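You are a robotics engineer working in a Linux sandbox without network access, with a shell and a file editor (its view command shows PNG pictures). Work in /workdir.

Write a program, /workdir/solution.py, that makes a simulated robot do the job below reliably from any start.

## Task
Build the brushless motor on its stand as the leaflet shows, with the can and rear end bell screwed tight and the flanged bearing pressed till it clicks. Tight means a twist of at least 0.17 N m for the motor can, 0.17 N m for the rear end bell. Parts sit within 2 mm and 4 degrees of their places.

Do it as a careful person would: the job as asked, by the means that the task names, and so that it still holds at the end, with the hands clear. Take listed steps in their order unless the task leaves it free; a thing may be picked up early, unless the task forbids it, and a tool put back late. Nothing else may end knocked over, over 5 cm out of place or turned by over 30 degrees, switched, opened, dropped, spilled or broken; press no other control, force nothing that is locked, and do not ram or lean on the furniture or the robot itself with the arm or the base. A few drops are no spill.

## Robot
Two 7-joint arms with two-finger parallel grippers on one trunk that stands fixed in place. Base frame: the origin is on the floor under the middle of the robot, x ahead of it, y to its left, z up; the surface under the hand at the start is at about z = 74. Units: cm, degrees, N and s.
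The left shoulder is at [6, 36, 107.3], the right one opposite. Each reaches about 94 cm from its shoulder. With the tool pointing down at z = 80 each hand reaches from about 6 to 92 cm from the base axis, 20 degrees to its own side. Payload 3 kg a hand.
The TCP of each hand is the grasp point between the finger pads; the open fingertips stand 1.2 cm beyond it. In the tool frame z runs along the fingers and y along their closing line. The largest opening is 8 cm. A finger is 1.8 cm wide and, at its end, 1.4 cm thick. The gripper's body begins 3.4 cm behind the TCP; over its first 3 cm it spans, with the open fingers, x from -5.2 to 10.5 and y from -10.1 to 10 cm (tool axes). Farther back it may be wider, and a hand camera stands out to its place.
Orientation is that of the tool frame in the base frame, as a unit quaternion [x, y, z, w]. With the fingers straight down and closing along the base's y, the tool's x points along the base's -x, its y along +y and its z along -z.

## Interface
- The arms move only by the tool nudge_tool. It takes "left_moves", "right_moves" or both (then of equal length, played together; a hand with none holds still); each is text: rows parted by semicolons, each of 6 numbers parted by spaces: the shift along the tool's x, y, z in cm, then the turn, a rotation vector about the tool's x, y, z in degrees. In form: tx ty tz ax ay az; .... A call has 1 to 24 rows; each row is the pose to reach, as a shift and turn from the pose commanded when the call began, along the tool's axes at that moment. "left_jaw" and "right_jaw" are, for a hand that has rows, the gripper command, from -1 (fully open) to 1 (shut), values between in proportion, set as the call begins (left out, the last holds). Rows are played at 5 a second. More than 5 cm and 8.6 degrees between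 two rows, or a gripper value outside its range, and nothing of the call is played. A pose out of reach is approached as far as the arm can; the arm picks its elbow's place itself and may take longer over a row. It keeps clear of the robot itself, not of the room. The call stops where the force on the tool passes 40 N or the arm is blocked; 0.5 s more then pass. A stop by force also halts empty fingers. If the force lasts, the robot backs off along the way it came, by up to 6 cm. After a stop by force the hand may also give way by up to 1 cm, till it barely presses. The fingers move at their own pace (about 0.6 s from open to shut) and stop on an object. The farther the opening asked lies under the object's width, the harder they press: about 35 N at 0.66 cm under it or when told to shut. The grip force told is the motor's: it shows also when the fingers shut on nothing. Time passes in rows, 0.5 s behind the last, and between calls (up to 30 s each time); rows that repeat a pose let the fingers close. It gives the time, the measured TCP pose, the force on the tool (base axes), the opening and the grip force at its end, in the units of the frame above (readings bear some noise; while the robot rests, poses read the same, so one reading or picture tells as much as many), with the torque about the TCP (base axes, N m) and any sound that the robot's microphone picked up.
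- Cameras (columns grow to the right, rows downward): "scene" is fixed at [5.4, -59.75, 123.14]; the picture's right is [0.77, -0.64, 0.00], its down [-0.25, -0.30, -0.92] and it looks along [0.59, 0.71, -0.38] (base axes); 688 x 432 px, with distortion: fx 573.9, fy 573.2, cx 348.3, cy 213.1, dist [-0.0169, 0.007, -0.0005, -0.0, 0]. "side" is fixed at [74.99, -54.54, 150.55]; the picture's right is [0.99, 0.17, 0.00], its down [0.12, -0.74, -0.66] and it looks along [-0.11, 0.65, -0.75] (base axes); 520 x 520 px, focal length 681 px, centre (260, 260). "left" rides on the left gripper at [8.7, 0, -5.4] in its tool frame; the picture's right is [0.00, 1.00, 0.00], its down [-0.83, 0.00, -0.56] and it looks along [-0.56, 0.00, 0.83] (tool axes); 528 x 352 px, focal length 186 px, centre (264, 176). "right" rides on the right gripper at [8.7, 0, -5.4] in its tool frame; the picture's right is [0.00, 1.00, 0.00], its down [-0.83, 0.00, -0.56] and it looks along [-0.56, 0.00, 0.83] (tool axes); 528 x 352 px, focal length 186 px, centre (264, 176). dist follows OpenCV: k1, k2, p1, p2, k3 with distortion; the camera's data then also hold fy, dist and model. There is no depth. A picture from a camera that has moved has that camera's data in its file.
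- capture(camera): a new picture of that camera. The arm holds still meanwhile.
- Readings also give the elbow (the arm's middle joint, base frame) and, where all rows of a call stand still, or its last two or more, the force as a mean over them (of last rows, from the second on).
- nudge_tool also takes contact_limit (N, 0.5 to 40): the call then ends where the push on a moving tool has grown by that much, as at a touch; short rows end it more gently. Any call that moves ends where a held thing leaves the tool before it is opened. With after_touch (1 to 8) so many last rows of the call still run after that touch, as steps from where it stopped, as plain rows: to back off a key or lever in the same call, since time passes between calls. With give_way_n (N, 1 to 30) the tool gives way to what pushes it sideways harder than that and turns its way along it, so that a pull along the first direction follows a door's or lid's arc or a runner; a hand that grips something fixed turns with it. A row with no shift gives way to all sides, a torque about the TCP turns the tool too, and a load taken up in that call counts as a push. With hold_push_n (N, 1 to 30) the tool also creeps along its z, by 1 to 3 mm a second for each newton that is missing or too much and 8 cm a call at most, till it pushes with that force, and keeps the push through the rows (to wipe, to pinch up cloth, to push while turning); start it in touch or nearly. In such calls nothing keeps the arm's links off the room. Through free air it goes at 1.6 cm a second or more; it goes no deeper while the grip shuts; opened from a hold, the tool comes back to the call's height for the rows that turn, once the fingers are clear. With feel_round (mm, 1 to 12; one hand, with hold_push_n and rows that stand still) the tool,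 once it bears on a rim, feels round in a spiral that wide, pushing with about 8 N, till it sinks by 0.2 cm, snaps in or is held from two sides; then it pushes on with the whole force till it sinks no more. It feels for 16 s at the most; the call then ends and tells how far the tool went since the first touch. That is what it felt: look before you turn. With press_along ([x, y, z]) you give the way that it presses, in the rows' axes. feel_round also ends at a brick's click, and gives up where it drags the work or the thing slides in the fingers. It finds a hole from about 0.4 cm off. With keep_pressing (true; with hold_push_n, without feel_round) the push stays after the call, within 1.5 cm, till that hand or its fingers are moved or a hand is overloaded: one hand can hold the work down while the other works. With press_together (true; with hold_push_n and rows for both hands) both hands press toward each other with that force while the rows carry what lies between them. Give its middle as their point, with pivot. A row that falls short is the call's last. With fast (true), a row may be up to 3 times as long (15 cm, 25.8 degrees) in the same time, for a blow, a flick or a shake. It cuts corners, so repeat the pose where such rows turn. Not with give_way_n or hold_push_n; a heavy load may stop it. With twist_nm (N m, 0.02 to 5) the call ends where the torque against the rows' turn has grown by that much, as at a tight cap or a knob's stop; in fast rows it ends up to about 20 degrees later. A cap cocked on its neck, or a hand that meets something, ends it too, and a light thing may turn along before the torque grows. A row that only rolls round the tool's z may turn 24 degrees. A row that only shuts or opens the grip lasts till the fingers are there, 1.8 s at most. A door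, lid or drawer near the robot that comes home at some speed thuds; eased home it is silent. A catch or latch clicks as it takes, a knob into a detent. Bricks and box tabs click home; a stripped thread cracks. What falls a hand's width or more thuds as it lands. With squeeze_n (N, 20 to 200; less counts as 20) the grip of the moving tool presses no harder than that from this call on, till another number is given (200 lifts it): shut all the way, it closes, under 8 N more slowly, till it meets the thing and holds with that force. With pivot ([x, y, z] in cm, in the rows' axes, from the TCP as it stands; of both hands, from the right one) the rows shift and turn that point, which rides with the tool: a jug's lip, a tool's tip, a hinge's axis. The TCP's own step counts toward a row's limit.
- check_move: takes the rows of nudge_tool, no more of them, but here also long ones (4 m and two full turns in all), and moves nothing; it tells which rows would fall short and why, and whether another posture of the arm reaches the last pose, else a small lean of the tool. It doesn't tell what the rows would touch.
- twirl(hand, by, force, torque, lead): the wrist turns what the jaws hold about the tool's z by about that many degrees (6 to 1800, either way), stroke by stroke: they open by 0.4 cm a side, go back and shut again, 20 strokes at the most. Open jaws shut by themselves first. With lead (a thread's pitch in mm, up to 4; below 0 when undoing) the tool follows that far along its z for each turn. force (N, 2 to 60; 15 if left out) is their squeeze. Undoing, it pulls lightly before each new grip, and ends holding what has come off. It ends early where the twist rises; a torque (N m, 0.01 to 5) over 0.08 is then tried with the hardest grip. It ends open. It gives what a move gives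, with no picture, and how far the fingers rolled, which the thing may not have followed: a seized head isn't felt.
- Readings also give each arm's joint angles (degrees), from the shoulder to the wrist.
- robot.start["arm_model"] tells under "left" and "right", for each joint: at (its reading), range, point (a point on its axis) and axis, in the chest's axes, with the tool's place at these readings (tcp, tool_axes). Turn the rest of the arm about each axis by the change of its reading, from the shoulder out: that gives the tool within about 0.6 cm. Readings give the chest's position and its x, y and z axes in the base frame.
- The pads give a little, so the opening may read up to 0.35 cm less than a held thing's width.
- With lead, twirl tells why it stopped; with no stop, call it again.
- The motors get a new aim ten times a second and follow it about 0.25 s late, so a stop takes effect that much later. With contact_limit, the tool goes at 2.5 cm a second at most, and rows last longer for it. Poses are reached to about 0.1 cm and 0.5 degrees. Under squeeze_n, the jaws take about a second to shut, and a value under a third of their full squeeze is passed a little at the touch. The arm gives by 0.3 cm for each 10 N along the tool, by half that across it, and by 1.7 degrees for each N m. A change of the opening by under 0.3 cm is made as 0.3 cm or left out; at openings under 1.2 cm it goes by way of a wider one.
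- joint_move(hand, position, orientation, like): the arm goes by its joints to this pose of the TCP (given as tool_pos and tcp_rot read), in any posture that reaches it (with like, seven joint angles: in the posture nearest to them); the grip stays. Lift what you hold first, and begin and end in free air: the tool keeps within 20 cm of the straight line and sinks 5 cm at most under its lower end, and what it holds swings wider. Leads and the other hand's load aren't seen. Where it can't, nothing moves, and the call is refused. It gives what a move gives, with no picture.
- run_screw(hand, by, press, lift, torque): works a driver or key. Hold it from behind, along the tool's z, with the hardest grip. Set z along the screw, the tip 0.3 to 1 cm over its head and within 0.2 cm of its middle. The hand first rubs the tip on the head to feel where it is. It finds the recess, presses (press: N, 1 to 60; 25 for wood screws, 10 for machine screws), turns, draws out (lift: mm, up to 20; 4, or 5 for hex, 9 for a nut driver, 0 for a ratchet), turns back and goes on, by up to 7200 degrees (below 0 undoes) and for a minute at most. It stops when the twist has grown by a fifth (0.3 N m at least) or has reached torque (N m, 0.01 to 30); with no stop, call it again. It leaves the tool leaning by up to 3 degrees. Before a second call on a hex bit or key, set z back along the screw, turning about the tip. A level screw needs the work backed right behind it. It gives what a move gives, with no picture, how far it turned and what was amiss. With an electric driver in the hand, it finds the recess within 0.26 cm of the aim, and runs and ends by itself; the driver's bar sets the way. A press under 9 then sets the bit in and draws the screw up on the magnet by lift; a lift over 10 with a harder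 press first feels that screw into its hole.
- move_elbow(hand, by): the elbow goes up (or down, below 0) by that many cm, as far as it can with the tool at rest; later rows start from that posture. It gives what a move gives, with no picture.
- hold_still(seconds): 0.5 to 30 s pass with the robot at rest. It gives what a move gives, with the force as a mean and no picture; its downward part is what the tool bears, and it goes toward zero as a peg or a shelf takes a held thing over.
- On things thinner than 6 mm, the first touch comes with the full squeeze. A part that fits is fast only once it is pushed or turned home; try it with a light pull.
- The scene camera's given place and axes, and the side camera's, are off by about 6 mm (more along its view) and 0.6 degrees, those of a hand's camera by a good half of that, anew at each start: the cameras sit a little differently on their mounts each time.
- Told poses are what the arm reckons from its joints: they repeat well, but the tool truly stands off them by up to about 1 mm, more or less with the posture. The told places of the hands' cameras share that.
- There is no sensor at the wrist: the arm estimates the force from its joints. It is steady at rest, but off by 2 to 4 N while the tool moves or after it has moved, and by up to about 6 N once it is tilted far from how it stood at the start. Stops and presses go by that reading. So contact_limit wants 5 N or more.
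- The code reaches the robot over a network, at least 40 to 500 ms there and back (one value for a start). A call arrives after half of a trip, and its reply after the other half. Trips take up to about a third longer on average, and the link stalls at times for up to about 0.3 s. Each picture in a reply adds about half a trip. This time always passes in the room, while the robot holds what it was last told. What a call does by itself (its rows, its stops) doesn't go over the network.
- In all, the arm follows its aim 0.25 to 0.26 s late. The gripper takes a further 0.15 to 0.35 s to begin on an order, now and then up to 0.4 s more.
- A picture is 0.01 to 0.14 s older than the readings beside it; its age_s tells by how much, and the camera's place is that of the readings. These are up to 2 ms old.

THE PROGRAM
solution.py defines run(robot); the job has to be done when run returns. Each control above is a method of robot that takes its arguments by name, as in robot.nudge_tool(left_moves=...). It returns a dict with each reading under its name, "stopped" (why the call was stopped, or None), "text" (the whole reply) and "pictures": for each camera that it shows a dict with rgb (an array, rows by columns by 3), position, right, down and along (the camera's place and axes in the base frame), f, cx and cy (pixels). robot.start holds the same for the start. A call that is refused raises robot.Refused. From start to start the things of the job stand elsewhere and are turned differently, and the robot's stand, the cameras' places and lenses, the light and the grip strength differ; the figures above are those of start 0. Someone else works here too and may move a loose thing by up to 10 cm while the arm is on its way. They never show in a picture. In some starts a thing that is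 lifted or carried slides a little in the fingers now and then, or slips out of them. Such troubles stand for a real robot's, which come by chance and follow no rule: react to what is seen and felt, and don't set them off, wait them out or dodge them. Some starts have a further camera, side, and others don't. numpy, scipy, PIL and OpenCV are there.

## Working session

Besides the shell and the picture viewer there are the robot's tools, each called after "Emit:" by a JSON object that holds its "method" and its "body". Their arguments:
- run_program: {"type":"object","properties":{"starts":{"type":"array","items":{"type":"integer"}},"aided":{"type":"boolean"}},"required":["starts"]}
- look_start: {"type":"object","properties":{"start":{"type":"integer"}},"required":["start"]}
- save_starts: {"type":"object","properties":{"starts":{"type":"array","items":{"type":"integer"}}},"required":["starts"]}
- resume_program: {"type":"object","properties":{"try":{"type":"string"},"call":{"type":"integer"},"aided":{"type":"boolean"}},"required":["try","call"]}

Start 0 reads:
time: 0.0
left_tool_pos: [64.9, 20.07, 102.37]
left_tcp_rot: [0.0, 1.0, 0.0, 0.0]
left_ft_force: [0.0, 0.0, 0.0]
left_moment: [0.0, 0.0, 0.0]
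left_gripper_width: 8.0
left_grip_force: 0.0
left_joint angles: [9.9, 13.2, 5.6, 108.5, -1.5, 58.3, 16.1]
left_elbow: [20.81, 32.6, 136.21]
right_tool_pos: [55.19, -20.34, 105.12]
right_tcp_rot: [0.0, 1.0, 0.0, 0.0]
right_ft_force: [0.0, 0.0, 0.0]
right_moment: [0.0, 0.0, 0.0]
right_gripper_width: 8.0
right_grip_force: 0.0
right_joint angles: [12.6, -4.2, 5.0, 126.5, 0.4, 57.6, 17.3]
right_elbow: [11.6, -33.99, 139.4]
chest position: [0.0, -0.01, 107.29]
chest axes: [[1.0, 0.0004, 0.0], [-0.0004, 1.0, 0.0], [0.0, 0.0, 1.0]]
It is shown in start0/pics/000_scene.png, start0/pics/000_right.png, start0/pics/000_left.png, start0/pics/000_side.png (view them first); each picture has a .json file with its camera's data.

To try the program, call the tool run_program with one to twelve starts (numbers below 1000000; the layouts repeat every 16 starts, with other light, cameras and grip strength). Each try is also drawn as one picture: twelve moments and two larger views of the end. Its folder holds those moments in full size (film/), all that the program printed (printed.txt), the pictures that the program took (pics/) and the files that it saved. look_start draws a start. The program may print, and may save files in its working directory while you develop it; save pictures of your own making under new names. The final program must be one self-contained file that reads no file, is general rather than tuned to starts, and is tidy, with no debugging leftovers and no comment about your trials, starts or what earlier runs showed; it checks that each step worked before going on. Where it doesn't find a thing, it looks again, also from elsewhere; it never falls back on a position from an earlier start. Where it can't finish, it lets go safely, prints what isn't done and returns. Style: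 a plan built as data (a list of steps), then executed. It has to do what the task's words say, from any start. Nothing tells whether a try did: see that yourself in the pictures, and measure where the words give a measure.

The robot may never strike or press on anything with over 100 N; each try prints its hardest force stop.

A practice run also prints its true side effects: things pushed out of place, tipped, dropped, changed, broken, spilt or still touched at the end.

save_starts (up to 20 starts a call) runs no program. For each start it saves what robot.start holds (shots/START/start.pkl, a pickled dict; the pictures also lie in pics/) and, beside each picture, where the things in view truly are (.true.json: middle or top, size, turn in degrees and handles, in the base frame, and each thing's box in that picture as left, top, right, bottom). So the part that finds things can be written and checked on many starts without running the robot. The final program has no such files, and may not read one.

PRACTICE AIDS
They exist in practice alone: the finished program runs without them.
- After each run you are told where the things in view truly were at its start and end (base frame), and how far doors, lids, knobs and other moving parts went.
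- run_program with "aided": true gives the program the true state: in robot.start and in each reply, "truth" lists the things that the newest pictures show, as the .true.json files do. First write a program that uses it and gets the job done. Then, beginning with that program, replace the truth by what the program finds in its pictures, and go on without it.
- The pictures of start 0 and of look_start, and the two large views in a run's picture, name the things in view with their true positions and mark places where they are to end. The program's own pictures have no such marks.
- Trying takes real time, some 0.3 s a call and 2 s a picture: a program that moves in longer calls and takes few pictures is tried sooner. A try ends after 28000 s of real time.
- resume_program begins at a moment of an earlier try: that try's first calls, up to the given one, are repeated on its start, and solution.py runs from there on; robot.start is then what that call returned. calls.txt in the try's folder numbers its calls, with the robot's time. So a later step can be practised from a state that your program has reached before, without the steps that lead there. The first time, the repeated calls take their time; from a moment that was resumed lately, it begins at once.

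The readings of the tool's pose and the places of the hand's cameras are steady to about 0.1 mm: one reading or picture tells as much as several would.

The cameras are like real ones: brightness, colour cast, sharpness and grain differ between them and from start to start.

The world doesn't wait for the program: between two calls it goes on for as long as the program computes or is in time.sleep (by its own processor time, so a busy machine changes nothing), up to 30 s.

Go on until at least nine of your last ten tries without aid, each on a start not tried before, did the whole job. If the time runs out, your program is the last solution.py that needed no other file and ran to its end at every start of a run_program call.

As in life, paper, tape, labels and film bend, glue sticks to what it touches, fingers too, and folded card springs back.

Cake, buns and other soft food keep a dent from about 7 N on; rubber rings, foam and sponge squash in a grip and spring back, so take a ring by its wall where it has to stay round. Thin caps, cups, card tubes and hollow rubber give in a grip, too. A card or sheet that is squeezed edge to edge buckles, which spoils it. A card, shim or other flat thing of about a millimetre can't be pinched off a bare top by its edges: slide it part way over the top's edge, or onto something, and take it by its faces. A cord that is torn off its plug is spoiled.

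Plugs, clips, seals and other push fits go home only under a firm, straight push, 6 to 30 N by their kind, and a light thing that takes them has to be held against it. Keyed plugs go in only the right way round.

```bash
cd /workdir; ls -laR . | head -100; nproc; free -g; python3 -c "import numpy, scipy, cv2, PIL; print(numpy.__version__, scipy.__version__, cv2.__version__, PIL.__version__)"; python3 --version
```

```text
.:
total 16
drwxr-xr-x  4 agent agent 4096 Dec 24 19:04 .
drwxr-xr-x 22 root  root  4096 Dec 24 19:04 ..
drwxr-xr-x  2 agent agent 4096 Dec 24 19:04 pics
drwxr-xr-x  3 agent agent 4096 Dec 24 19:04 start0

./pics:
total 8
drwxr-xr-x 2 agent agent 4096 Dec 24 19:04 .
drwxr-xr-x 4 agent agent 4096 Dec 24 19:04 ..

./start0:
total 12
drwxr-xr-x 3 agent agent 4096 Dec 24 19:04 .
drwxr-xr-x 4 agent agent 4096 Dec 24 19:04 ..
drwxr-xr-x 2 agent agent 4096 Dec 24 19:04 pics

./start0/pics:
total 1304
drwxr-xr-x 2 agent agent   4096 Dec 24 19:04 .
drwxr-xr-x 3 agent agent   4096 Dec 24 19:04 ..
-rw-r--r-- 1 agent agent    195 Jan  1  1970 000_left.json
-rw-r--r-- 1 agent agent 235522 Jan  1  1970 000_left.png
-rw-r--r-- 1 agent agent    195 Jan  1  1970 000_right.json
-rw-r--r-- 1 agent agent 256496 Jan  1  1970 000_right.png
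-rw-r--r-- 1 agent agent    268 Jan  1  1970 000_scene.json
-rw-r--r-- 1 agent agent 463354 Jan  1  1970 000_scene.png
-rw-r--r-- 1 agent agent    195 Jan  1  1970 000_side.json
-rw-r--r-- 1 agent agent 347412 Jan  1  1970 000_side.png
2
               total        used        free      shared  buff/cache   available
Mem:               3           0           3           0           0           3
Swap:              0           0           0
2.3.5 1.16.1 4.12.0 12.3.0
Python 3.13.15
```

View /workdir/start0/pics/000_scene.png

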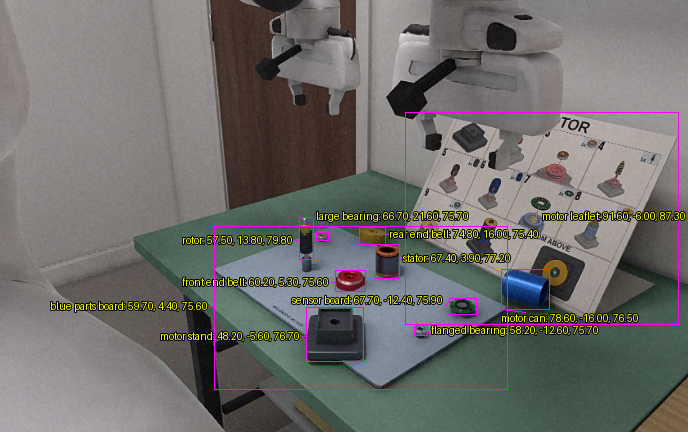

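View /workdir/start0/pics/000_right.png

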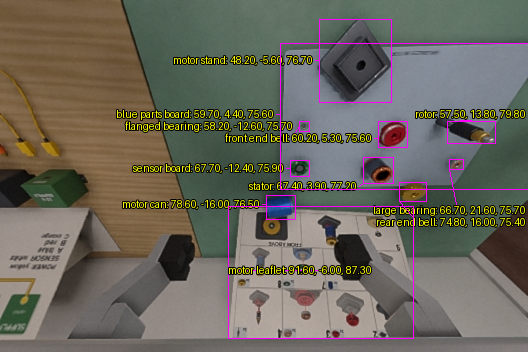

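View /workdir/start0/pics/000_left.png

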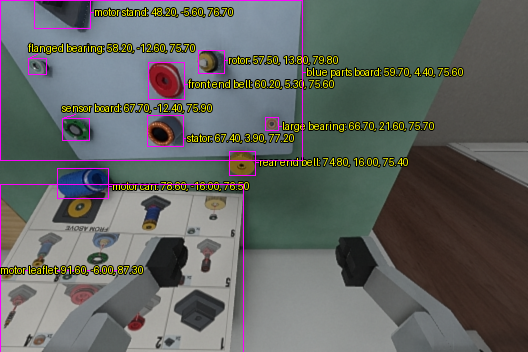

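View /workdir/start0/pics/000_side.png

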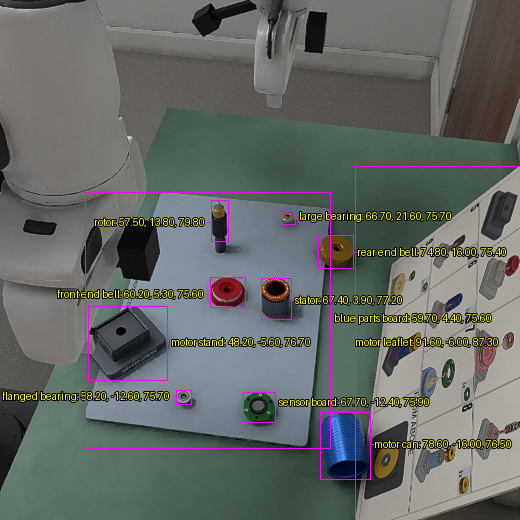

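Emit:
{"method": "save_starts", "body": {"starts": [0,1,2,3,4,5,6,7,8,9,10,11,12,13,14,15]}}

```text
shots/0: start.pkl, pics/000_scene.true.json, pics/000_right.true.json, pics/000_left.true.json, pics/000_side.true.json
shots/1: start.pkl, pics/000_scene.true.json, pics/000_right.true.json, pics/000_left.true.json, pics/000_side.true.json
shots/2: start.pkl, pics/000_scene.true.json, pics/000_right.true.json, pics/000_left.true.json, pics/000_side.true.json
shots/3: start.pkl, pics/000_scene.true.json, pics/000_right.true.json, pics/000_left.true.json, pics/000_side.true.json
shots/4: start.pkl, pics/000_scene.true.json, pics/000_right.true.json, pics/000_left.true.json, pics/000_side.true.json
shots/5: start.pkl, pics/000_scene.true.json, pics/000_right.true.json, pics/000_left.true.json, pics/000_side.true.json
shots/6: start.pkl, pics/000_scene.true.json, pics/000_right.true.json, pics/000_left.true.json, pics/000_side.true.json
shots/7: start.pkl, pics/000_scene.true.json, pics/000_right.true.json, pics/000_left.true.json, pics/000_side.true.json
shots/8: start.pkl, pics/000_scene.true.json, pics/000_right.true.json, pics/000_left.true.json, pics/000_side.true.json
shots/9: start.pkl, pics/000_scene.true.json, pics/000_right.true.json, pics/000_left.true.json, pics/000_side.true.json
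shots/10: start.pkl, pics/000_scene.true.json, pics/000_right.true.json, pics/000_left.true.json, pics/000_side.true.json
shots/11: start.pkl, pics/000_scene.true.json, pics/000_right.true.json, pics/000_left.true.json, pics/000_side.true.json
shots/12: start.pkl, pics/000_scene.true.json, pics/000_right.true.json, pics/000_left.true.json, pics/000_side.true.json
shots/13: start.pkl, pics/000_scene.true.json, pics/000_right.true.json, pics/000_left.true.json, pics/000_side.true.json
shots/14: start.pkl, pics/000_scene.true.json, pics/000_right.true.json, pics/000_left.true.json, pics/000_side.true.json
shots/15: start.pkl, pics/000_scene.true.json, pics/000_right.true.json, pics/000_left.true.json, pics/000_side.true.json
```

```bash
cd /workdir; cat start0/pics/*.json; ls -R shots | head -40
```

```text
{"position": [56.24, 19.91, 107.68], "right": [0.0012, 1.0, -0.0002], "down": [0.8258, -0.0008, 0.5639], "along": [0.5639, -0.0008, -0.8258], "f": 186.3, "cx": 264.0, "cy": 176.0, "age_s": 0.036}{"position": [46.47, -20.36, 110.39], "right": [0.0001, 1.0, -0.0004], "down": [0.8262, 0.0002, 0.5634], "along": [0.5634, -0.0004, -0.8262], "f": 186.3, "cx": 264.0, "cy": 176.0, "age_s": 0.037}{"position": [5.4, -59.75, 123.14], "right": [0.767, -0.6416, 0.0], "down": [-0.247, -0.2952, -0.923], "along": [0.5922, 0.7079, -0.3849], "f": 573.9, "cx": 348.3, "cy": 213.1, "fy": 573.2, "dist": [-0.0169, 0.007, -0.0005, -0.0, 0], "model": "radial", "age_s": 0.041}{"position": [74.99, -54.54, 150.55], "right": [0.9861, 0.166, 0.0], "down": [0.1242, -0.7377, -0.6636], "along": [-0.1102, 0.6543, -0.7481], "f": 680.6, "cx": 260.0, "cy": 260.0, "age_s": 0.032}shots:
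0
1
10
11
12
13
14
15
2
3
4
5
6
7
8
9

shots/0:
pics
start.pkl

shots/0/pics:
000_left.json
000_left.png
000_left.true.json
000_right.json
000_right.png
000_right.true.json
000_scene.json
000_scene.png
000_scene.true.json
000_side.json
000_side.png
000_side.true.json

shots/1:
pics
start.pkl
```

```bash
cd /workdir; cat shots/0/pics/000_side.true.json; echo; python3 -c "
import pickle
d=pickle.load(open('shots/0/start.pkl','rb'))
for k,v in d.items():
    if k=='pictures':
        for c,p in v.items(): print(c,{a:(b.shape if a=='rgb' else b) for a,b in p.items()})
    else: print(k,':',v)
"
```

```text
{"time_s": 0.0, "things": [{"name": "motor stand", "centre": [48.2, -5.6, 76.7], "size": [9.0, 7.6, 3.8], "yaw": 50.0, "tilt": 0, "foot_top_z": [74.8, 78.6], "box": [88, 306, 167, 380]}, {"name": "front end bell", "centre": [60.2, 5.3, 75.6], "size": [5.0, 4.2, 1.6], "yaw": 7.0, "tilt": 0, "foot_top_z": [74.8, 76.4], "box": [210, 277, 245, 307]}, {"name": "large bearing", "centre": [66.7, 21.6, 75.7], "size": [2.2, 2.2, 0.7], "yaw": -88.0, "tilt": 0, "foot_top_z": [75.4, 76.1], "box": [281, 211, 295, 224]}, {"name": "rotor", "centre": [57.5, 13.8, 79.8], "size": [2.3, 2.3, 10.0], "yaw": -88.0, "tilt": 0, "foot_top_z": [74.8, 84.8], "box": [211, 200, 228, 241]}, {"name": "stator", "centre": [67.4, 3.9, 77.2], "size": [4.0, 4.0, 4.8], "yaw": -51.0, "tilt": 0, "foot_top_z": [74.8, 79.6], "box": [261, 278, 291, 319]}, {"name": "sensor board", "centre": [67.7, -12.4, 75.9], "size": [4.0, 4.0, 0.5], "yaw": -88.0, "tilt": 0, "foot_top_z": [75.7, 76.2], "box": [243, 392, 275, 422]}, {"name": "motor can", "centre": [78.6, -16.0, 76.5], "size": [5.0, 5.0, 6.3], "yaw": 14.0, "tilt": 90, "foot_top_z": [73.8, 79.2], "box": [320, 412, 370, 479]}, {"name": "rear end bell", "centre": [74.8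, 16.0, 75.4], "size": [5.0, 5.0, 1.8], "yaw": 122.0, "tilt": 12, "foot_top_z": [73.8, 77.0], "box": [318, 235, 353, 268]}, {"name": "flanged bearing", "centre": [58.2, -12.6, 75.7], "size": [1.9, 1.9, 0.7], "yaw": -88.0, "tilt": 0, "foot_top_z": [75.4, 76.1], "box": [176, 390, 191, 404]}, {"name": "blue parts board", "centre": [59.7, 4.4, 75.6], "size": [42.0, 28.0, 3.2], "yaw": -88.0, "tilt": 0, "foot_top_z": [74.0, 77.2], "box": [85, 192, 330, 448]}, {"name": "motor leaflet", "centre": [91.6, -6.0, 87.3], "size": [42.0, 19.3, 26.5], "yaw": -94.0, "tilt": 0, "foot_top_z": [74.0, 100.5], "box": [355, 166, 520, 520]}]}
stopped : None
text : time: 0.0
left_tool_pos: [64.9, 20.07, 102.37]
left_tcp_rot: [0.0, 1.0, 0.0, 0.0]
left_ft_force: [0.0, 0.0, 0.0]
left_moment: [0.0, 0.0, 0.0]
left_gripper_width: 8.0
left_grip_force: 0.0
left_joint angles: [9.9, 13.2, 5.6, 108.5, -1.5, 58.3, 16.1]
left_elbow: [20.81, 32.6, 136.21]
right_tool_pos: [55.19, -20.34, 105.12]
right_tcp_rot: [0.0, 1.0, 0.0, 0.0]
right_ft_force: [0.0, 0.0, 0.0]
right_moment: [0.0, 0.0, 0.0]
right_gripper_width: 8.0
right_grip_force: 0.0
right_joint angles: [12.6, -4.2, 5.0, 126.5, 0.4, 57.6, 17.3]
right_elbow: [11.6, -33.99, 139.4]
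chest position: [0.0, -0.01, 107.29]
chest axes: [[1.0, 0.0004, 0.0], [-0.0004, 1.0, 0.0], [0.0, 0.0, 1.0]]
time : 0.0
left_tool_pos : [64.9, 20.07, 102.37]
left_tcp_rot : [0.0, 1.0, 0.0, 0.0]
left_ft_force : [0.0, 0.0, 0.0]
left_moment : [0.0, 0.0, 0.0]
left_gripper_width : 8.0
left_grip_force : 0.0
left_joint angles : [9.9, 13.2, 5.6, 108.5, -1.5, 58.3, 16.1]
left_elbow : [20.81, 32.6, 136.21]
right_tool_pos : [55.19, -20.34, 105.12]
right_tcp_rot : [0.0, 1.0, 0.0, 0.0]
right_ft_force : [0.0, 0.0, 0.0]
right_moment : [0.0, 0.0, 0.0]
right_gripper_width : 8.0
right_grip_force : 0.0
right_joint angles : [12.6, -4.2, 5.0, 126.5, 0.4, 57.6, 17.3]
right_elbow : [11.6, -33.99, 139.4]
chest position : [0.0, -0.01, 107.29]
chest axes : [[1.0, 0.0004, 0.0], [-0.0004, 1.0, 0.0], [0.0, 0.0, 1.0]]
scene {'position': array([  5.4 , -59.75, 123.14]), 'right': array([ 0.767 , -0.6416,  0.    ]), 'down': array([-0.247 , -0.2952, -0.923 ]), 'along': array([ 0.5922,  0.7079, -0.3849]), 'f': 573.9, 'cx': 348.3, 'cy': 213.1, 'fy': 573.2, 'dist': array([-0.0169,  0.007 , -0.0005, -0.    ,  0.    ]), 'model': 'radial', 'age_s': 0.041, 'rgb': (432, 688, 3)}
right {'position': array([ 46.47, -20.36, 110.39]), 'right': array([ 1.e-04,  1.e+00, -4.e-04]), 'down': array([8.262e-01, 2.000e-04, 5.634e-01]), 'along': array([ 5.634e-01, -4.000e-04, -8.262e-01]), 'f': 186.3, 'cx': 264.0, 'cy': 176.0, 'age_s': 0.037, 'rgb': (352, 528, 3)}
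left {'position': array([ 56.24,  19.91, 107.68]), 'right': array([ 1.2e-03,  1.0e+00, -2.0e-04]), 'down': array([ 8.258e-01, -8.000e-04,  5.639e-01]), 'along': array([ 5.639e-01, -8.000e-04, -8.258e-01]), 'f': 186.3, 'cx': 264.0, 'cy': 176.0, 'age_s': 0.036, 'rgb': (352, 528, 3)}
side {'position': array([ 74.99, -54.54, 150.55]), 'right': array([0.9861, 0.166 , 0.    ]), 'down': array([ 0.1242, -0.7377, -0.6636]), 'along': array([-0.1102,  0.6543, -0.7481]), 'f': 680.6, 'cx': 260.0, 'cy': 260.0, 'age_s': 0.032, 'rgb': (520, 520, 3)}
arm_model : {'left': {'at': [9.92, 13.17, 5.6, 108.54, -1.49, 58.33, 16.13], 'range': [[-164.0, 164.0], [-99.0, 99.0], [-164.0, 164.0], [6.0, 174.0], [-164.0, 164.0], [-33.0, 179.0], [-209.0, 119.0]], 'point': [[6.0, 36.0, 0.0], [6.0, 36.0, 0.0], [13.09, 34.76, 30.77], [20.83, 32.59, 28.9], [56.44, 22.49, 15.78], [56.44, 22.49, 15.78], [64.9, 20.04, 5.08]], 'axis': [[0.0, 0.0, -1.0], [0.1723, 0.985, 0.0], [-0.2244, 0.0392, -0.9737], [0.2651, 0.964, -0.0222], [-0.8177, 0.237, 0.5246], [0.2783, 0.9605, -0.0001], [-0.0005, 0.0002, 1.0]], 'slides': [False, False, False, False, False, False, False], 'tcp': [64.9, 20.04, -4.92], 'tool_axes': [[-1.0, 0.0005, -0.0005], [0.0005, 1.0, -0.0002], [0.0005, -0.0002, -1.0]]}, 'right': {'at': [12.55, -4.15, 4.99, 126.49, 0.42, 57.63, 17.29], 'range': [[-164.0, 164.0], [-99.0, 99.0], [-164.0, 164.0], [6.0, 174.0], [-164.0, 164.0], [-33.0, 179.0], [-209.0, 119.0]], 'point': [[6.0, -36.0, 0.0], [6.0, -36.0, 0.0], [3.77, -36.5, 31.52], [11.61, -34.02, 32.11], [46.78, -23.0, 18.53], [46.78, -23.0, 18.53], [55.18, -20.38, 7.83]], 'axis': [[0.0, 0.0, 1.0], [-0.2174, 0.9761, 0.0], [-0.0707, -0.0157, 0.9974], [-0.3012, 0.9535, -0.0063], [0.8065, 0.2512, -0.5352], [-0.2974, 0.9547, 0.0], [0.0002, 0.0, -1.0]], 'slides':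 [False, False, False, False, False, False, False], 'tcp': [55.18, -20.38, -2.17], 'tool_axes': [[-1.0, -0.0002, -0.0002], [-0.0002, 1.0, 0.0], [0.0002, 0.0, -1.0]]}}
```

```bash
cd /workdir; python3 -c "
import json,glob
for s in range(16):
    th={}
    for f in glob.glob(f'shots/{s}/pics/*.true.json'):
        for t in json.load(open(f))['things']: th[t['name']]=t
    print('---',s)
    for n,t in sorted(th.items()): print('  %-18s'%n,t['centre'],t['size'],t['yaw'],t['tilt'],t['foot_top_z'], {k:v for k,v in t.items() if k not in ('name','centre','size','yaw','tilt','foot_top_z','box')} or '')
"
mkdir -p v; python3 -c "
from PIL import Image
for cam,(w,h),n in (('side',(520,520),3),('scene',(688,432),2)):
  for g in range(3 if n==3 else 2):
    per=6 if n==3 else 8
    im=Image.new('RGB',(w*n,h*(per//n)))
    for i in range(per):
        s=g*per+i
        if s<16: im.paste(Image.open(f'shots/{s}/pics/000_{cam}.png'),(w*(i%n),h*(i//n)))
    im.save(f'v/{cam}{g}.png')
"
```

```text
--- 0
  blue parts board   [59.7, 4.4, 75.6] [42.0, 28.0, 3.2] -88.0 0 [74.0, 77.2] 
  flanged bearing    [58.2, -12.6, 75.7] [1.9, 1.9, 0.7] -88.0 0 [75.4, 76.1] 
  front end bell     [60.2, 5.3, 75.6] [5.0, 4.2, 1.6] 7.0 0 [74.8, 76.4] 
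  large bearing      [66.7, 21.6, 75.7] [2.2, 2.2, 0.7] -88.0 0 [75.4, 76.1] 
  motor can          [78.6, -16.0, 76.5] [5.0, 5.0, 6.3] 14.0 90 [73.8, 79.2] 
  motor leaflet      [91.6, -6.0, 87.3] [42.0, 19.3, 26.5] -94.0 0 [74.0, 100.5] 
  motor stand        [48.2, -5.6, 76.7] [9.0, 7.6, 3.8] 50.0 0 [74.8, 78.6] 
  rear end bell      [74.8, 16.0, 75.4] [5.0, 5.0, 1.8] 122.0 12 [73.8, 77.0] 
  rotor              [57.5, 13.8, 79.8] [2.3, 2.3, 10.0] -88.0 0 [74.8, 84.8] 
  sensor board       [67.7, -12.4, 75.9] [4.0, 4.0, 0.5] -88.0 0 [75.7, 76.2] 
  stator             [67.4, 3.9, 77.2] [4.0, 4.0, 4.8] -51.0 0 [74.8, 79.6] 
--- 1
  blue parts board   [47.7, -6.4, 75.6] [42.0, 28.0, 3.2] -89.0 0 [74.0, 77.2] 
  flanged bearing    [46.0, -23.4, 75.7] [1.9, 1.9, 0.7] -89.0 0 [75.4, 76.1] 
  front end bell     [48.9, 14.2, 75.6] [5.0, 4.2, 1.6] 177.0 0 [74.8, 76.4] 
  large bearing      [54.9, 10.7, 75.7] [2.2, 2.2, 0.7] -89.0 0 [75.4, 76.1] 
  motor can          [60.4, -15.4, 77.3] [5.0, 5.0, 6.3] -1.0 90 [74.8, 79.8] 
  motor leaflet      [79.5, -11.4, 87.3] [42.0, 19.3, 26.5] -91.0 0 [74.0, 100.5] 
  motor stand        [58.1, 0.6, 76.7] [9.0, 7.6, 3.8] 95.0 0 [74.8, 78.6] 
  rear end bell      [38.7, -21.2, 75.7] [5.0, 5.0, 1.8] -127.0 0 [74.8, 76.6] 
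  rotor              [45.5, 3.1, 79.8] [2.3, 2.3, 10.0] -89.0 0 [74.8, 84.8] 
  sensor board       [55.5, -23.3, 75.9] [4.0, 4.0, 0.5] -89.0 0 [75.7, 76.2] 
  stator             [39.0, -12.6, 77.2] [4.0, 4.0, 4.8] 52.0 0 [74.8, 79.6] 
--- 2
  blue parts board   [66.9, 8.7, 75.6] [42.0, 28.0, 3.2] -91.0 0 [74.0, 77.2] 
  flanged bearing    [64.7, -8.3, 75.7] [1.9, 1.9, 0.7] -91.0 0 [75.4, 76.1] 
  front end bell     [81.5, 17.3, 75.5] [5.0, 4.2, 1.6] -19.0 16 [73.8, 77.1] 
  large bearing      [74.6, 25.6, 75.7] [2.2, 2.2, 0.7] -91.0 0 [75.4, 76.1] 
  motor can          [88.0, -3.4, 76.5] [5.0, 5.0, 6.3] 132.0 90 [73.0, 80.0] 
  motor stand        [64.1, 1.4, 76.7] [9.0, 7.6, 3.8] 53.0 0 [74.8, 78.6] 
  rear end bell      [56.7, 13.7, 75.7] [5.0, 5.0, 1.8] -177.0 0 [74.8, 76.6] 
  rotor              [65.0, 18.2, 79.8] [2.3, 2.3, 10.0] -91.0 0 [74.8, 84.8] 
  sensor board       [74.2, -8.4, 75.9] [4.0, 4.0, 0.5] -91.0 0 [75.7, 76.2] 
  stator             [61.9, 28.2, 77.2] [4.0, 4.0, 4.8] 15.0 0 [74.8, 79.6] 
--- 3
  blue parts board   [70.3, 10.0, 75.6] [42.0, 28.0, 3.2] -89.0 0 [74.0, 77.2] 
  flanged bearing    [68.5, -7.0, 75.7] [1.9, 1.9, 0.7] -89.0 0 [75.4, 76.1] 
  front end bell     [59.0, 2.5, 75.6] [5.0, 4.2, 1.6] 9.0 0 [74.8, 76.4] 
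  large bearing      [77.6, 27.1, 75.7] [2.2, 2.2, 0.7] -89.0 0 [75.4, 76.1] 
  motor can          [60.9, 13.5, 77.3] [5.0, 5.0, 6.3] 135.0 90 [74.8, 79.8] 
  motor stand        [59.5, -8.0, 76.7] [9.0, 7.6, 3.8] 56.0 0 [74.8, 78.6] 
  rear end bell      [85.2, -9.2, 75.4] [5.0, 5.0, 1.8] 0.0 13 [73.9, 77.0] 
  rotor              [68.2, 19.5, 79.8] [2.3, 2.3, 10.0] -89.0 0 [74.8, 84.8] 
  sensor board       [78.0, -6.9, 75.9] [4.0, 4.0, 0.5] -89.0 0 [75.7, 76.2] 
  stator             [65.8, 30.3, 77.2] [4.0, 4.0, 4.8] 140.0 0 [74.8, 79.6] 
--- 4
  blue parts board   [60.0, 8.2, 75.6] [42.0, 28.0, 3.2] -91.0 0 [74.0, 77.2] 
  flanged bearing    [57.8, -8.7, 75.7] [1.9, 1.9, 0.7] -91.0 0 [75.4, 76.1] 
  front end bell     [73.9, 18.1, 75.6] [5.0, 4.2, 1.6] -136.0 0 [74.8, 76.4] 
  large bearing      [67.7, 25.2, 75.7] [2.2, 2.2, 0.7] -91.0 0 [75.4, 76.1] 
  motor can          [76.3, 23.5, 76.9] [5.0, 5.0, 6.3] -78.0 101 [73.1, 80.7] 
  motor stand        [50.2, -9.0, 76.7] [9.0, 7.6, 3.8] -77.0 0 [74.8, 78.6] 
  rear end bell      [75.3, 6.7, 75.4] [5.0, 5.0, 1.8] -116.0 13 [73.8, 77.0] 
  rotor              [58.1, 17.8, 79.8] [2.3, 2.3, 10.0] -91.0 0 [74.8, 84.8] 
  sensor board       [67.3, -8.8, 75.9] [4.0, 4.0, 0.5] -91.0 0 [75.7, 76.2] 
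  stator             [49.9, 27.0, 77.2] [4.0, 4.0, 4.8] 116.0 0 [74.8, 79.6] 
--- 5
  blue parts board   [70.7, 7.4, 75.6] [42.0, 28.0, 3.2] -89.0 0 [74.0, 77.2] 
  flanged bearing    [69.1, -9.7, 75.7] [1.9, 1.9, 0.7] -89.0 0 [75.4, 76.1] 
  front end bell     [64.7, 9.5, 75.6] [5.0, 4.2, 1.6] 168.0 0 [74.8, 76.4] 
  large bearing      [77.8, 24.6, 75.7] [2.2, 2.2, 0.7] -89.0 0 [75.4, 76.1] 
  motor can          [89.3, 24.3, 76.5] [5.0, 5.0, 6.3] 24.0 90 [73.2, 79.8] 
  motor stand        [75.7, 7.5, 76.7] [9.0, 7.6, 3.8] -89.0 0 [74.8, 78.6] 
  rear end bell      [61.4, -4.1, 75.7] [5.0, 5.0, 1.8] 18.0 0 [74.8, 76.6] 
  rotor              [68.5, 16.8, 79.8] [2.3, 2.3, 10.0] -89.0 0 [74.8, 84.8] 
  sensor board       [78.6, -9.4, 75.9] [4.0, 4.0, 0.5] -89.0 0 [75.7, 76.2] 
  stator             [59.9, 24.1, 77.2] [4.0, 4.0, 4.8] 82.0 0 [74.8, 79.6] 
--- 6
  blue parts board   [66.3, -2.1, 75.6] [42.0, 28.0, 3.2] -90.0 0 [74.0, 77.2] 
  flanged bearing    [64.2, -19.1, 75.7] [1.9, 1.9, 0.7] -90.0 0 [75.4, 76.1] 
  front end bell     [57.0, -7.5, 75.6] [5.0, 4.2, 1.6] -176.0 0 [74.8, 76.4] 
  large bearing      [74.0, 14.8, 75.7] [2.2, 2.2, 0.7] -90.0 0 [75.4, 76.1] 
  motor can          [56.8, 4.9, 77.3] [5.0, 5.0, 6.3] -83.0 90 [74.8, 79.8] 
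  motor stand        [66.6, -1.3, 76.7] [9.0, 7.6, 3.8] 11.0 0 [74.8, 78.6] 
  rear end bell      [60.7, 15.7, 75.7] [5.0, 5.0, 1.8] -35.0 0 [74.8, 76.6] 
  rotor              [64.4, 7.4, 79.8] [2.3, 2.3, 10.0] -90.0 0 [74.8, 84.8] 
  sensor board       [73.7, -19.2, 75.9] [4.0, 4.0, 0.5] -90.0 0 [75.7, 76.2] 
  stator             [82.7, -7.8, 76.0] [4.0, 4.0, 4.8] 89.0 90 [73.6, 78.4] 
--- 7
  blue parts board   [68.7, -1.8, 75.6] [42.0, 28.0, 3.2] -90.0 0 [74.0, 77.2] 
  flanged bearing    [66.7, -18.8, 75.7] [1.9, 1.9, 0.7] -90.0 0 [75.4, 76.1] 
  front end bell     [60.6, -3.7, 75.6] [5.0, 4.2, 1.6] 180.0 0 [74.8, 76.4] 
  large bearing      [76.2, 15.2, 75.7] [2.2, 2.2, 0.7] -90.0 0 [75.4, 76.1] 
  motor can          [58.3, 6.9, 77.3] [5.0, 5.0, 6.3] -16.0 90 [74.6, 80.0] 
  motor stand        [80.2, -6.2, 76.7] [9.0, 7.6, 3.8] -140.0 0 [74.8, 78.6] 
  rear end bell      [67.6, -2.3, 75.7] [5.0, 5.0, 1.8] 174.0 0 [74.8, 76.6] 
  rotor              [66.7, 7.7, 79.8] [2.3, 2.3, 10.0] -90.0 0 [74.8, 84.8] 
  sensor board       [76.2, -18.8, 75.9] [4.0, 4.0, 0.5] -90.0 0 [75.7, 76.2] 
  stator             [84.1, 14.8, 76.9] [4.0, 4.0, 4.8] 100.0 19 [73.8, 79.9] 
--- 8
  blue parts board   [66.9, -1.9, 75.6] [42.0, 28.0, 3.2] -80.0 0 [74.0, 77.2] 
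  flanged bearing    [67.8, -18.9, 75.7] [1.9, 1.9, 0.7] -80.0 0 [75.4, 76.1] 
  front end bell     [80.6, 8.0, 75.3] [5.0, 4.2, 1.6] -154.0 13 [73.9, 76.8] 
  large bearing      [71.4, 16.2, 75.7] [2.2, 2.2, 0.7] -80.0 0 [75.4, 76.1] 
  motor can          [70.7, 4.8, 77.3] [5.0, 5.0, 6.3] 142.0 90 [74.8, 79.8] 
  motor stand        [55.4, -4.2, 76.7] [9.0, 7.6, 3.8] 45.0 0 [74.8, 78.6] 
  rear end bell      [57.0, -15.1, 75.7] [5.0, 5.0, 1.8] -66.0 0 [74.8, 76.6] 
  rotor              [63.3, 7.2, 79.8] [2.3, 2.3, 10.0] -80.0 0 [74.8, 84.8] 
  sensor board       [77.2, -17.3, 75.9] [4.0, 4.0, 0.5] -80.0 0 [75.7, 76.2] 
  stator             [57.9, 15.7, 77.2] [4.0, 4.0, 4.8] -107.0 0 [74.8, 79.6] 
--- 9
  blue parts board   [59.1, 4.7, 75.6] [42.0, 28.0, 3.2] -98.0 0 [74.0, 77.2] 
  flanged bearing    [54.7, -11.8, 75.7] [1.9, 1.9, 0.7] -98.0 0 [75.4, 76.1] 
  front end bell     [74.2, 11.8, 75.6] [5.0, 4.2, 1.6] -27.0 0 [74.8, 76.4] 
  large bearing      [69.0, 20.4, 75.7] [2.2, 2.2, 0.7] -98.0 0 [75.4, 76.1] 
  motor can          [73.7, 1.2, 77.1] [5.0, 5.0, 6.3] -30.0 108 [73.4, 80.8] 
  motor leaflet      [89.5, 2.5, 87.3] [42.0, 19.3, 26.5] -89.0 0 [74.0, 100.5] 
  motor stand        [46.7, -5.8, 76.7] [9.0, 7.6, 3.8] 72.0 0 [74.8, 78.6] 
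  rear end bell      [51.9, 9.3, 75.7] [5.0, 5.0, 1.8] -4.0 0 [74.8, 76.6] 
  rotor              [58.5, 14.4, 79.8] [2.3, 2.3, 10.0] -98.0 0 [74.8, 84.8] 
  sensor board       [64.1, -13.2, 75.9] [4.0, 4.0, 0.5] -98.0 0 [75.7, 76.2] 
  stator             [66.0, 12.6, 77.2] [4.0, 4.0, 4.8] 78.0 0 [74.8, 79.6] 
--- 10
  blue parts board   [65.9, 14.3, 75.6] [42.0, 28.0, 3.2] -97.0 0 [74.0, 77.2] 
  flanged bearing    [61.9, -2.3, 75.7] [1.9, 1.9, 0.7] -97.0 0 [75.4, 76.1] 
  front end bell     [57.6, 29.6, 75.6] [5.0, 4.2, 1.6] 176.0 0 [74.8, 76.4] 
  large bearing      [75.4, 30.3, 75.7] [2.2, 2.2, 0.7] -97.0 0 [75.4, 76.1] 
  motor can          [80.5, 23.1, 77.3] [5.0, 5.0, 6.3] -175.0 90 [74.6, 80.0] 
  motor leaflet      [96.2, 14.1, 87.3] [42.0, 19.3, 26.5] -93.0 0 [74.0, 100.5] 
  motor stand        [73.2, 5.1, 76.7] [9.0, 7.6, 3.8] -30.0 0 [74.8, 78.6] 
  rear end bell      [60.9, 8.7, 75.7] [5.0, 5.0, 1.8] -79.0 0 [74.8, 76.6] 
  rotor              [65.1, 24.0, 79.8] [2.3, 2.3, 10.0] -97.0 0 [74.8, 84.8] 
  sensor board       [71.3, -3.4, 75.9] [4.0, 4.0, 0.5] -97.0 0 [75.7, 76.2] 
  stator             [68.9, 39.9, 76.0] [4.0, 4.0, 4.8] -1.0 90 [73.2, 78.8] 
--- 11
  blue parts board   [65.0, -5.0, 75.6] [42.0, 28.0, 3.2] -89.0 0 [74.0, 77.2] 
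  flanged bearing    [63.4, -22.0, 75.7] [1.9, 1.9, 0.7] -89.0 0 [75.4, 76.1] 
  front end bell     [57.6, 16.2, 75.5] [5.0, 4.2, 1.6] 90.0 18 [74.0, 77.1] 
  large bearing      [72.2, 12.2, 75.7] [2.2, 2.2, 0.7] -89.0 0 [75.4, 76.1] 
  motor can          [68.7, -14.2, 77.3] [5.0, 5.0, 6.3] 107.0 90 [74.4, 80.2] 
  motor stand        [67.2, -3.4, 76.7] [9.0, 7.6, 3.8] -2.0 0 [74.8, 78.6] 
  rear end bell      [57.8, -9.6, 75.7] [5.0, 5.0, 1.8] 103.0 0 [74.8, 76.6] 
  rotor              [62.8, 4.4, 79.8] [2.3, 2.3, 10.0] -89.0 0 [74.8, 84.8] 
  sensor board       [72.9, -21.8, 75.9] [4.0, 4.0, 0.5] -89.0 0 [75.7, 76.2] 
  stator             [54.5, 2.1, 77.2] [4.0, 4.0, 4.8] 49.0 0 [74.8, 79.6] 
--- 12
  blue parts board   [66.0, 5.6, 75.6] [42.0, 28.0, 3.2] -95.0 0 [74.0, 77.2] 
  flanged bearing    [62.6, -11.2, 75.7] [1.9, 1.9, 0.7] -95.0 0 [75.4, 76.1] 
  front end bell     [57.6, 10.4, 75.6] [5.0, 4.2, 1.6] -142.0 0 [74.8, 76.4] 
  large bearing      [74.9, 21.9, 75.7] [2.2, 2.2, 0.7] -95.0 0 [75.4, 76.1] 
  motor can          [61.3, 2.6, 77.3] [5.0, 5.0, 6.3] 71.0 90 [74.8, 79.8] 
  motor leaflet      [96.3, 3.0, 87.3] [42.0, 19.3, 26.5] -87.0 0 [74.0, 100.5] 
  motor stand        [78.8, 11.6, 76.7] [9.0, 7.6, 3.8] 4.0 0 [74.8, 78.6] 
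  rear end bell      [55.9, -5.4, 75.7] [5.0, 5.0, 1.8] -78.0 0 [74.8, 76.6] 
  rotor              [64.8, 15.2, 79.8] [2.3, 2.3, 10.0] -95.0 0 [74.8, 84.8] 
  sensor board       [72.1, -11.9, 75.9] [4.0, 4.0, 0.5] -95.0 0 [75.7, 76.2] 
  stator             [58.6, 22.1, 77.2] [4.0, 4.0, 4.8] -121.0 0 [74.8, 79.6] 
--- 13
  blue parts board   [65.7, 14.6, 75.6] [42.0, 28.0, 3.2] -80.0 0 [74.0, 77.2] 
  flanged bearing    [66.7, -2.5, 75.7] [1.9, 1.9, 0.7] -80.0 0 [75.4, 76.1] 
  front end bell     [54.1, 18.0, 75.6] [5.0, 4.2, 1.6] -61.0 0 [74.8, 76.4] 
  large bearing      [70.0, 32.7, 75.7] [2.2, 2.2, 0.7] -80.0 0 [75.4, 76.1] 
  motor can          [80.6, 10.2, 77.3] [5.0, 5.0, 6.3] 60.0 89 [74.4, 80.1] 
  motor stand        [58.3, 31.4, 76.7] [9.0, 7.6, 3.8] -139.0 0 [74.8, 78.6] 
  rear end bell      [58.3, 1.9, 75.7] [5.0, 5.0, 1.8] 97.0 0 [74.8, 76.6] 
  rotor              [62.0, 23.6, 79.8] [2.3, 2.3, 10.0] -80.0 0 [74.8, 84.8] 
  sensor board       [76.1, -0.8, 75.9] [4.0, 4.0, 0.5] -80.0 0 [75.7, 76.2] 
  stator             [72.4, 25.0, 77.2] [4.0, 4.0, 4.8] -11.0 0 [74.8, 79.6] 
--- 14
  blue parts board   [63.0, -1.1, 75.6] [42.0, 28.0, 3.2] -89.0 0 [74.0, 77.2] 
  flanged bearing    [61.4, -18.1, 75.7] [1.9, 1.9, 0.7] -89.0 0 [75.4, 76.1] 
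  front end bell     [53.1, -5.3, 75.6] [5.0, 4.2, 1.6] -102.0 0 [74.8, 76.4] 
  large bearing      [70.1, 16.1, 75.7] [2.2, 2.2, 0.7] -89.0 0 [75.4, 76.1] 
  motor can          [52.8, 3.4, 77.3] [5.0, 5.0, 6.3] 136.0 90 [74.8, 79.8] 
  motor leaflet      [96.3, -5.4, 87.3] [42.0, 19.3, 26.5] -92.0 0 [74.0, 100.5] 
  motor stand        [52.8, 16.0, 76.7] [9.0, 7.6, 3.8] -173.0 0 [74.8, 78.6] 
  rear end bell      [78.7, -14.1, 75.4] [5.0, 5.0, 1.8] -39.0 13 [73.8, 77.1] 
  rotor              [60.8, 8.4, 79.8] [2.3, 2.3, 10.0] -89.0 0 [74.8, 84.8] 
  sensor board       [70.9, -17.9, 75.9] [4.0, 4.0, 0.5] -89.0 0 [75.7, 76.2] 
  stator             [75.0, 8.5, 77.2] [4.0, 4.0, 4.8] 90.0 0 [74.8, 79.6] 
--- 15
  blue parts board   [62.2, -2.5, 75.6] [42.0, 28.0, 3.2] -91.0 0 [74.0, 77.2] 
  flanged bearing    [60.0, -19.5, 75.7] [1.9, 1.9, 0.7] -91.0 0 [75.4, 76.1] 
  front end bell     [75.5, 11.2, 75.6] [5.0, 4.2, 1.6] -73.0 0 [74.8, 76.4] 
  large bearing      [69.9, 14.4, 75.7] [2.2, 2.2, 0.7] -91.0 0 [75.4, 76.1] 
  motor can          [71.1, 0.1, 77.3] [5.0, 5.0, 6.3] 140.0 90 [74.8, 79.8] 
  motor stand        [59.4, -1.7, 76.7] [9.0, 7.6, 3.8] 54.0 0 [74.8, 78.6] 
  rear end bell      [52.4, 13.5, 75.7] [5.0, 5.0, 1.8] 9.0 0 [74.8, 76.6] 
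  rotor              [60.3, 7.0, 79.8] [2.3, 2.3, 10.0] -91.0 0 [74.8, 84.8] 
  sensor board       [69.5, -19.6, 75.9] [4.0, 4.0, 0.5] -91.0 0 [75.7, 76.2] 
  stator             [60.4, 14.5, 77.2] [4.0, 4.0, 4.8] -91.0 0 [74.8, 79.6] 
```

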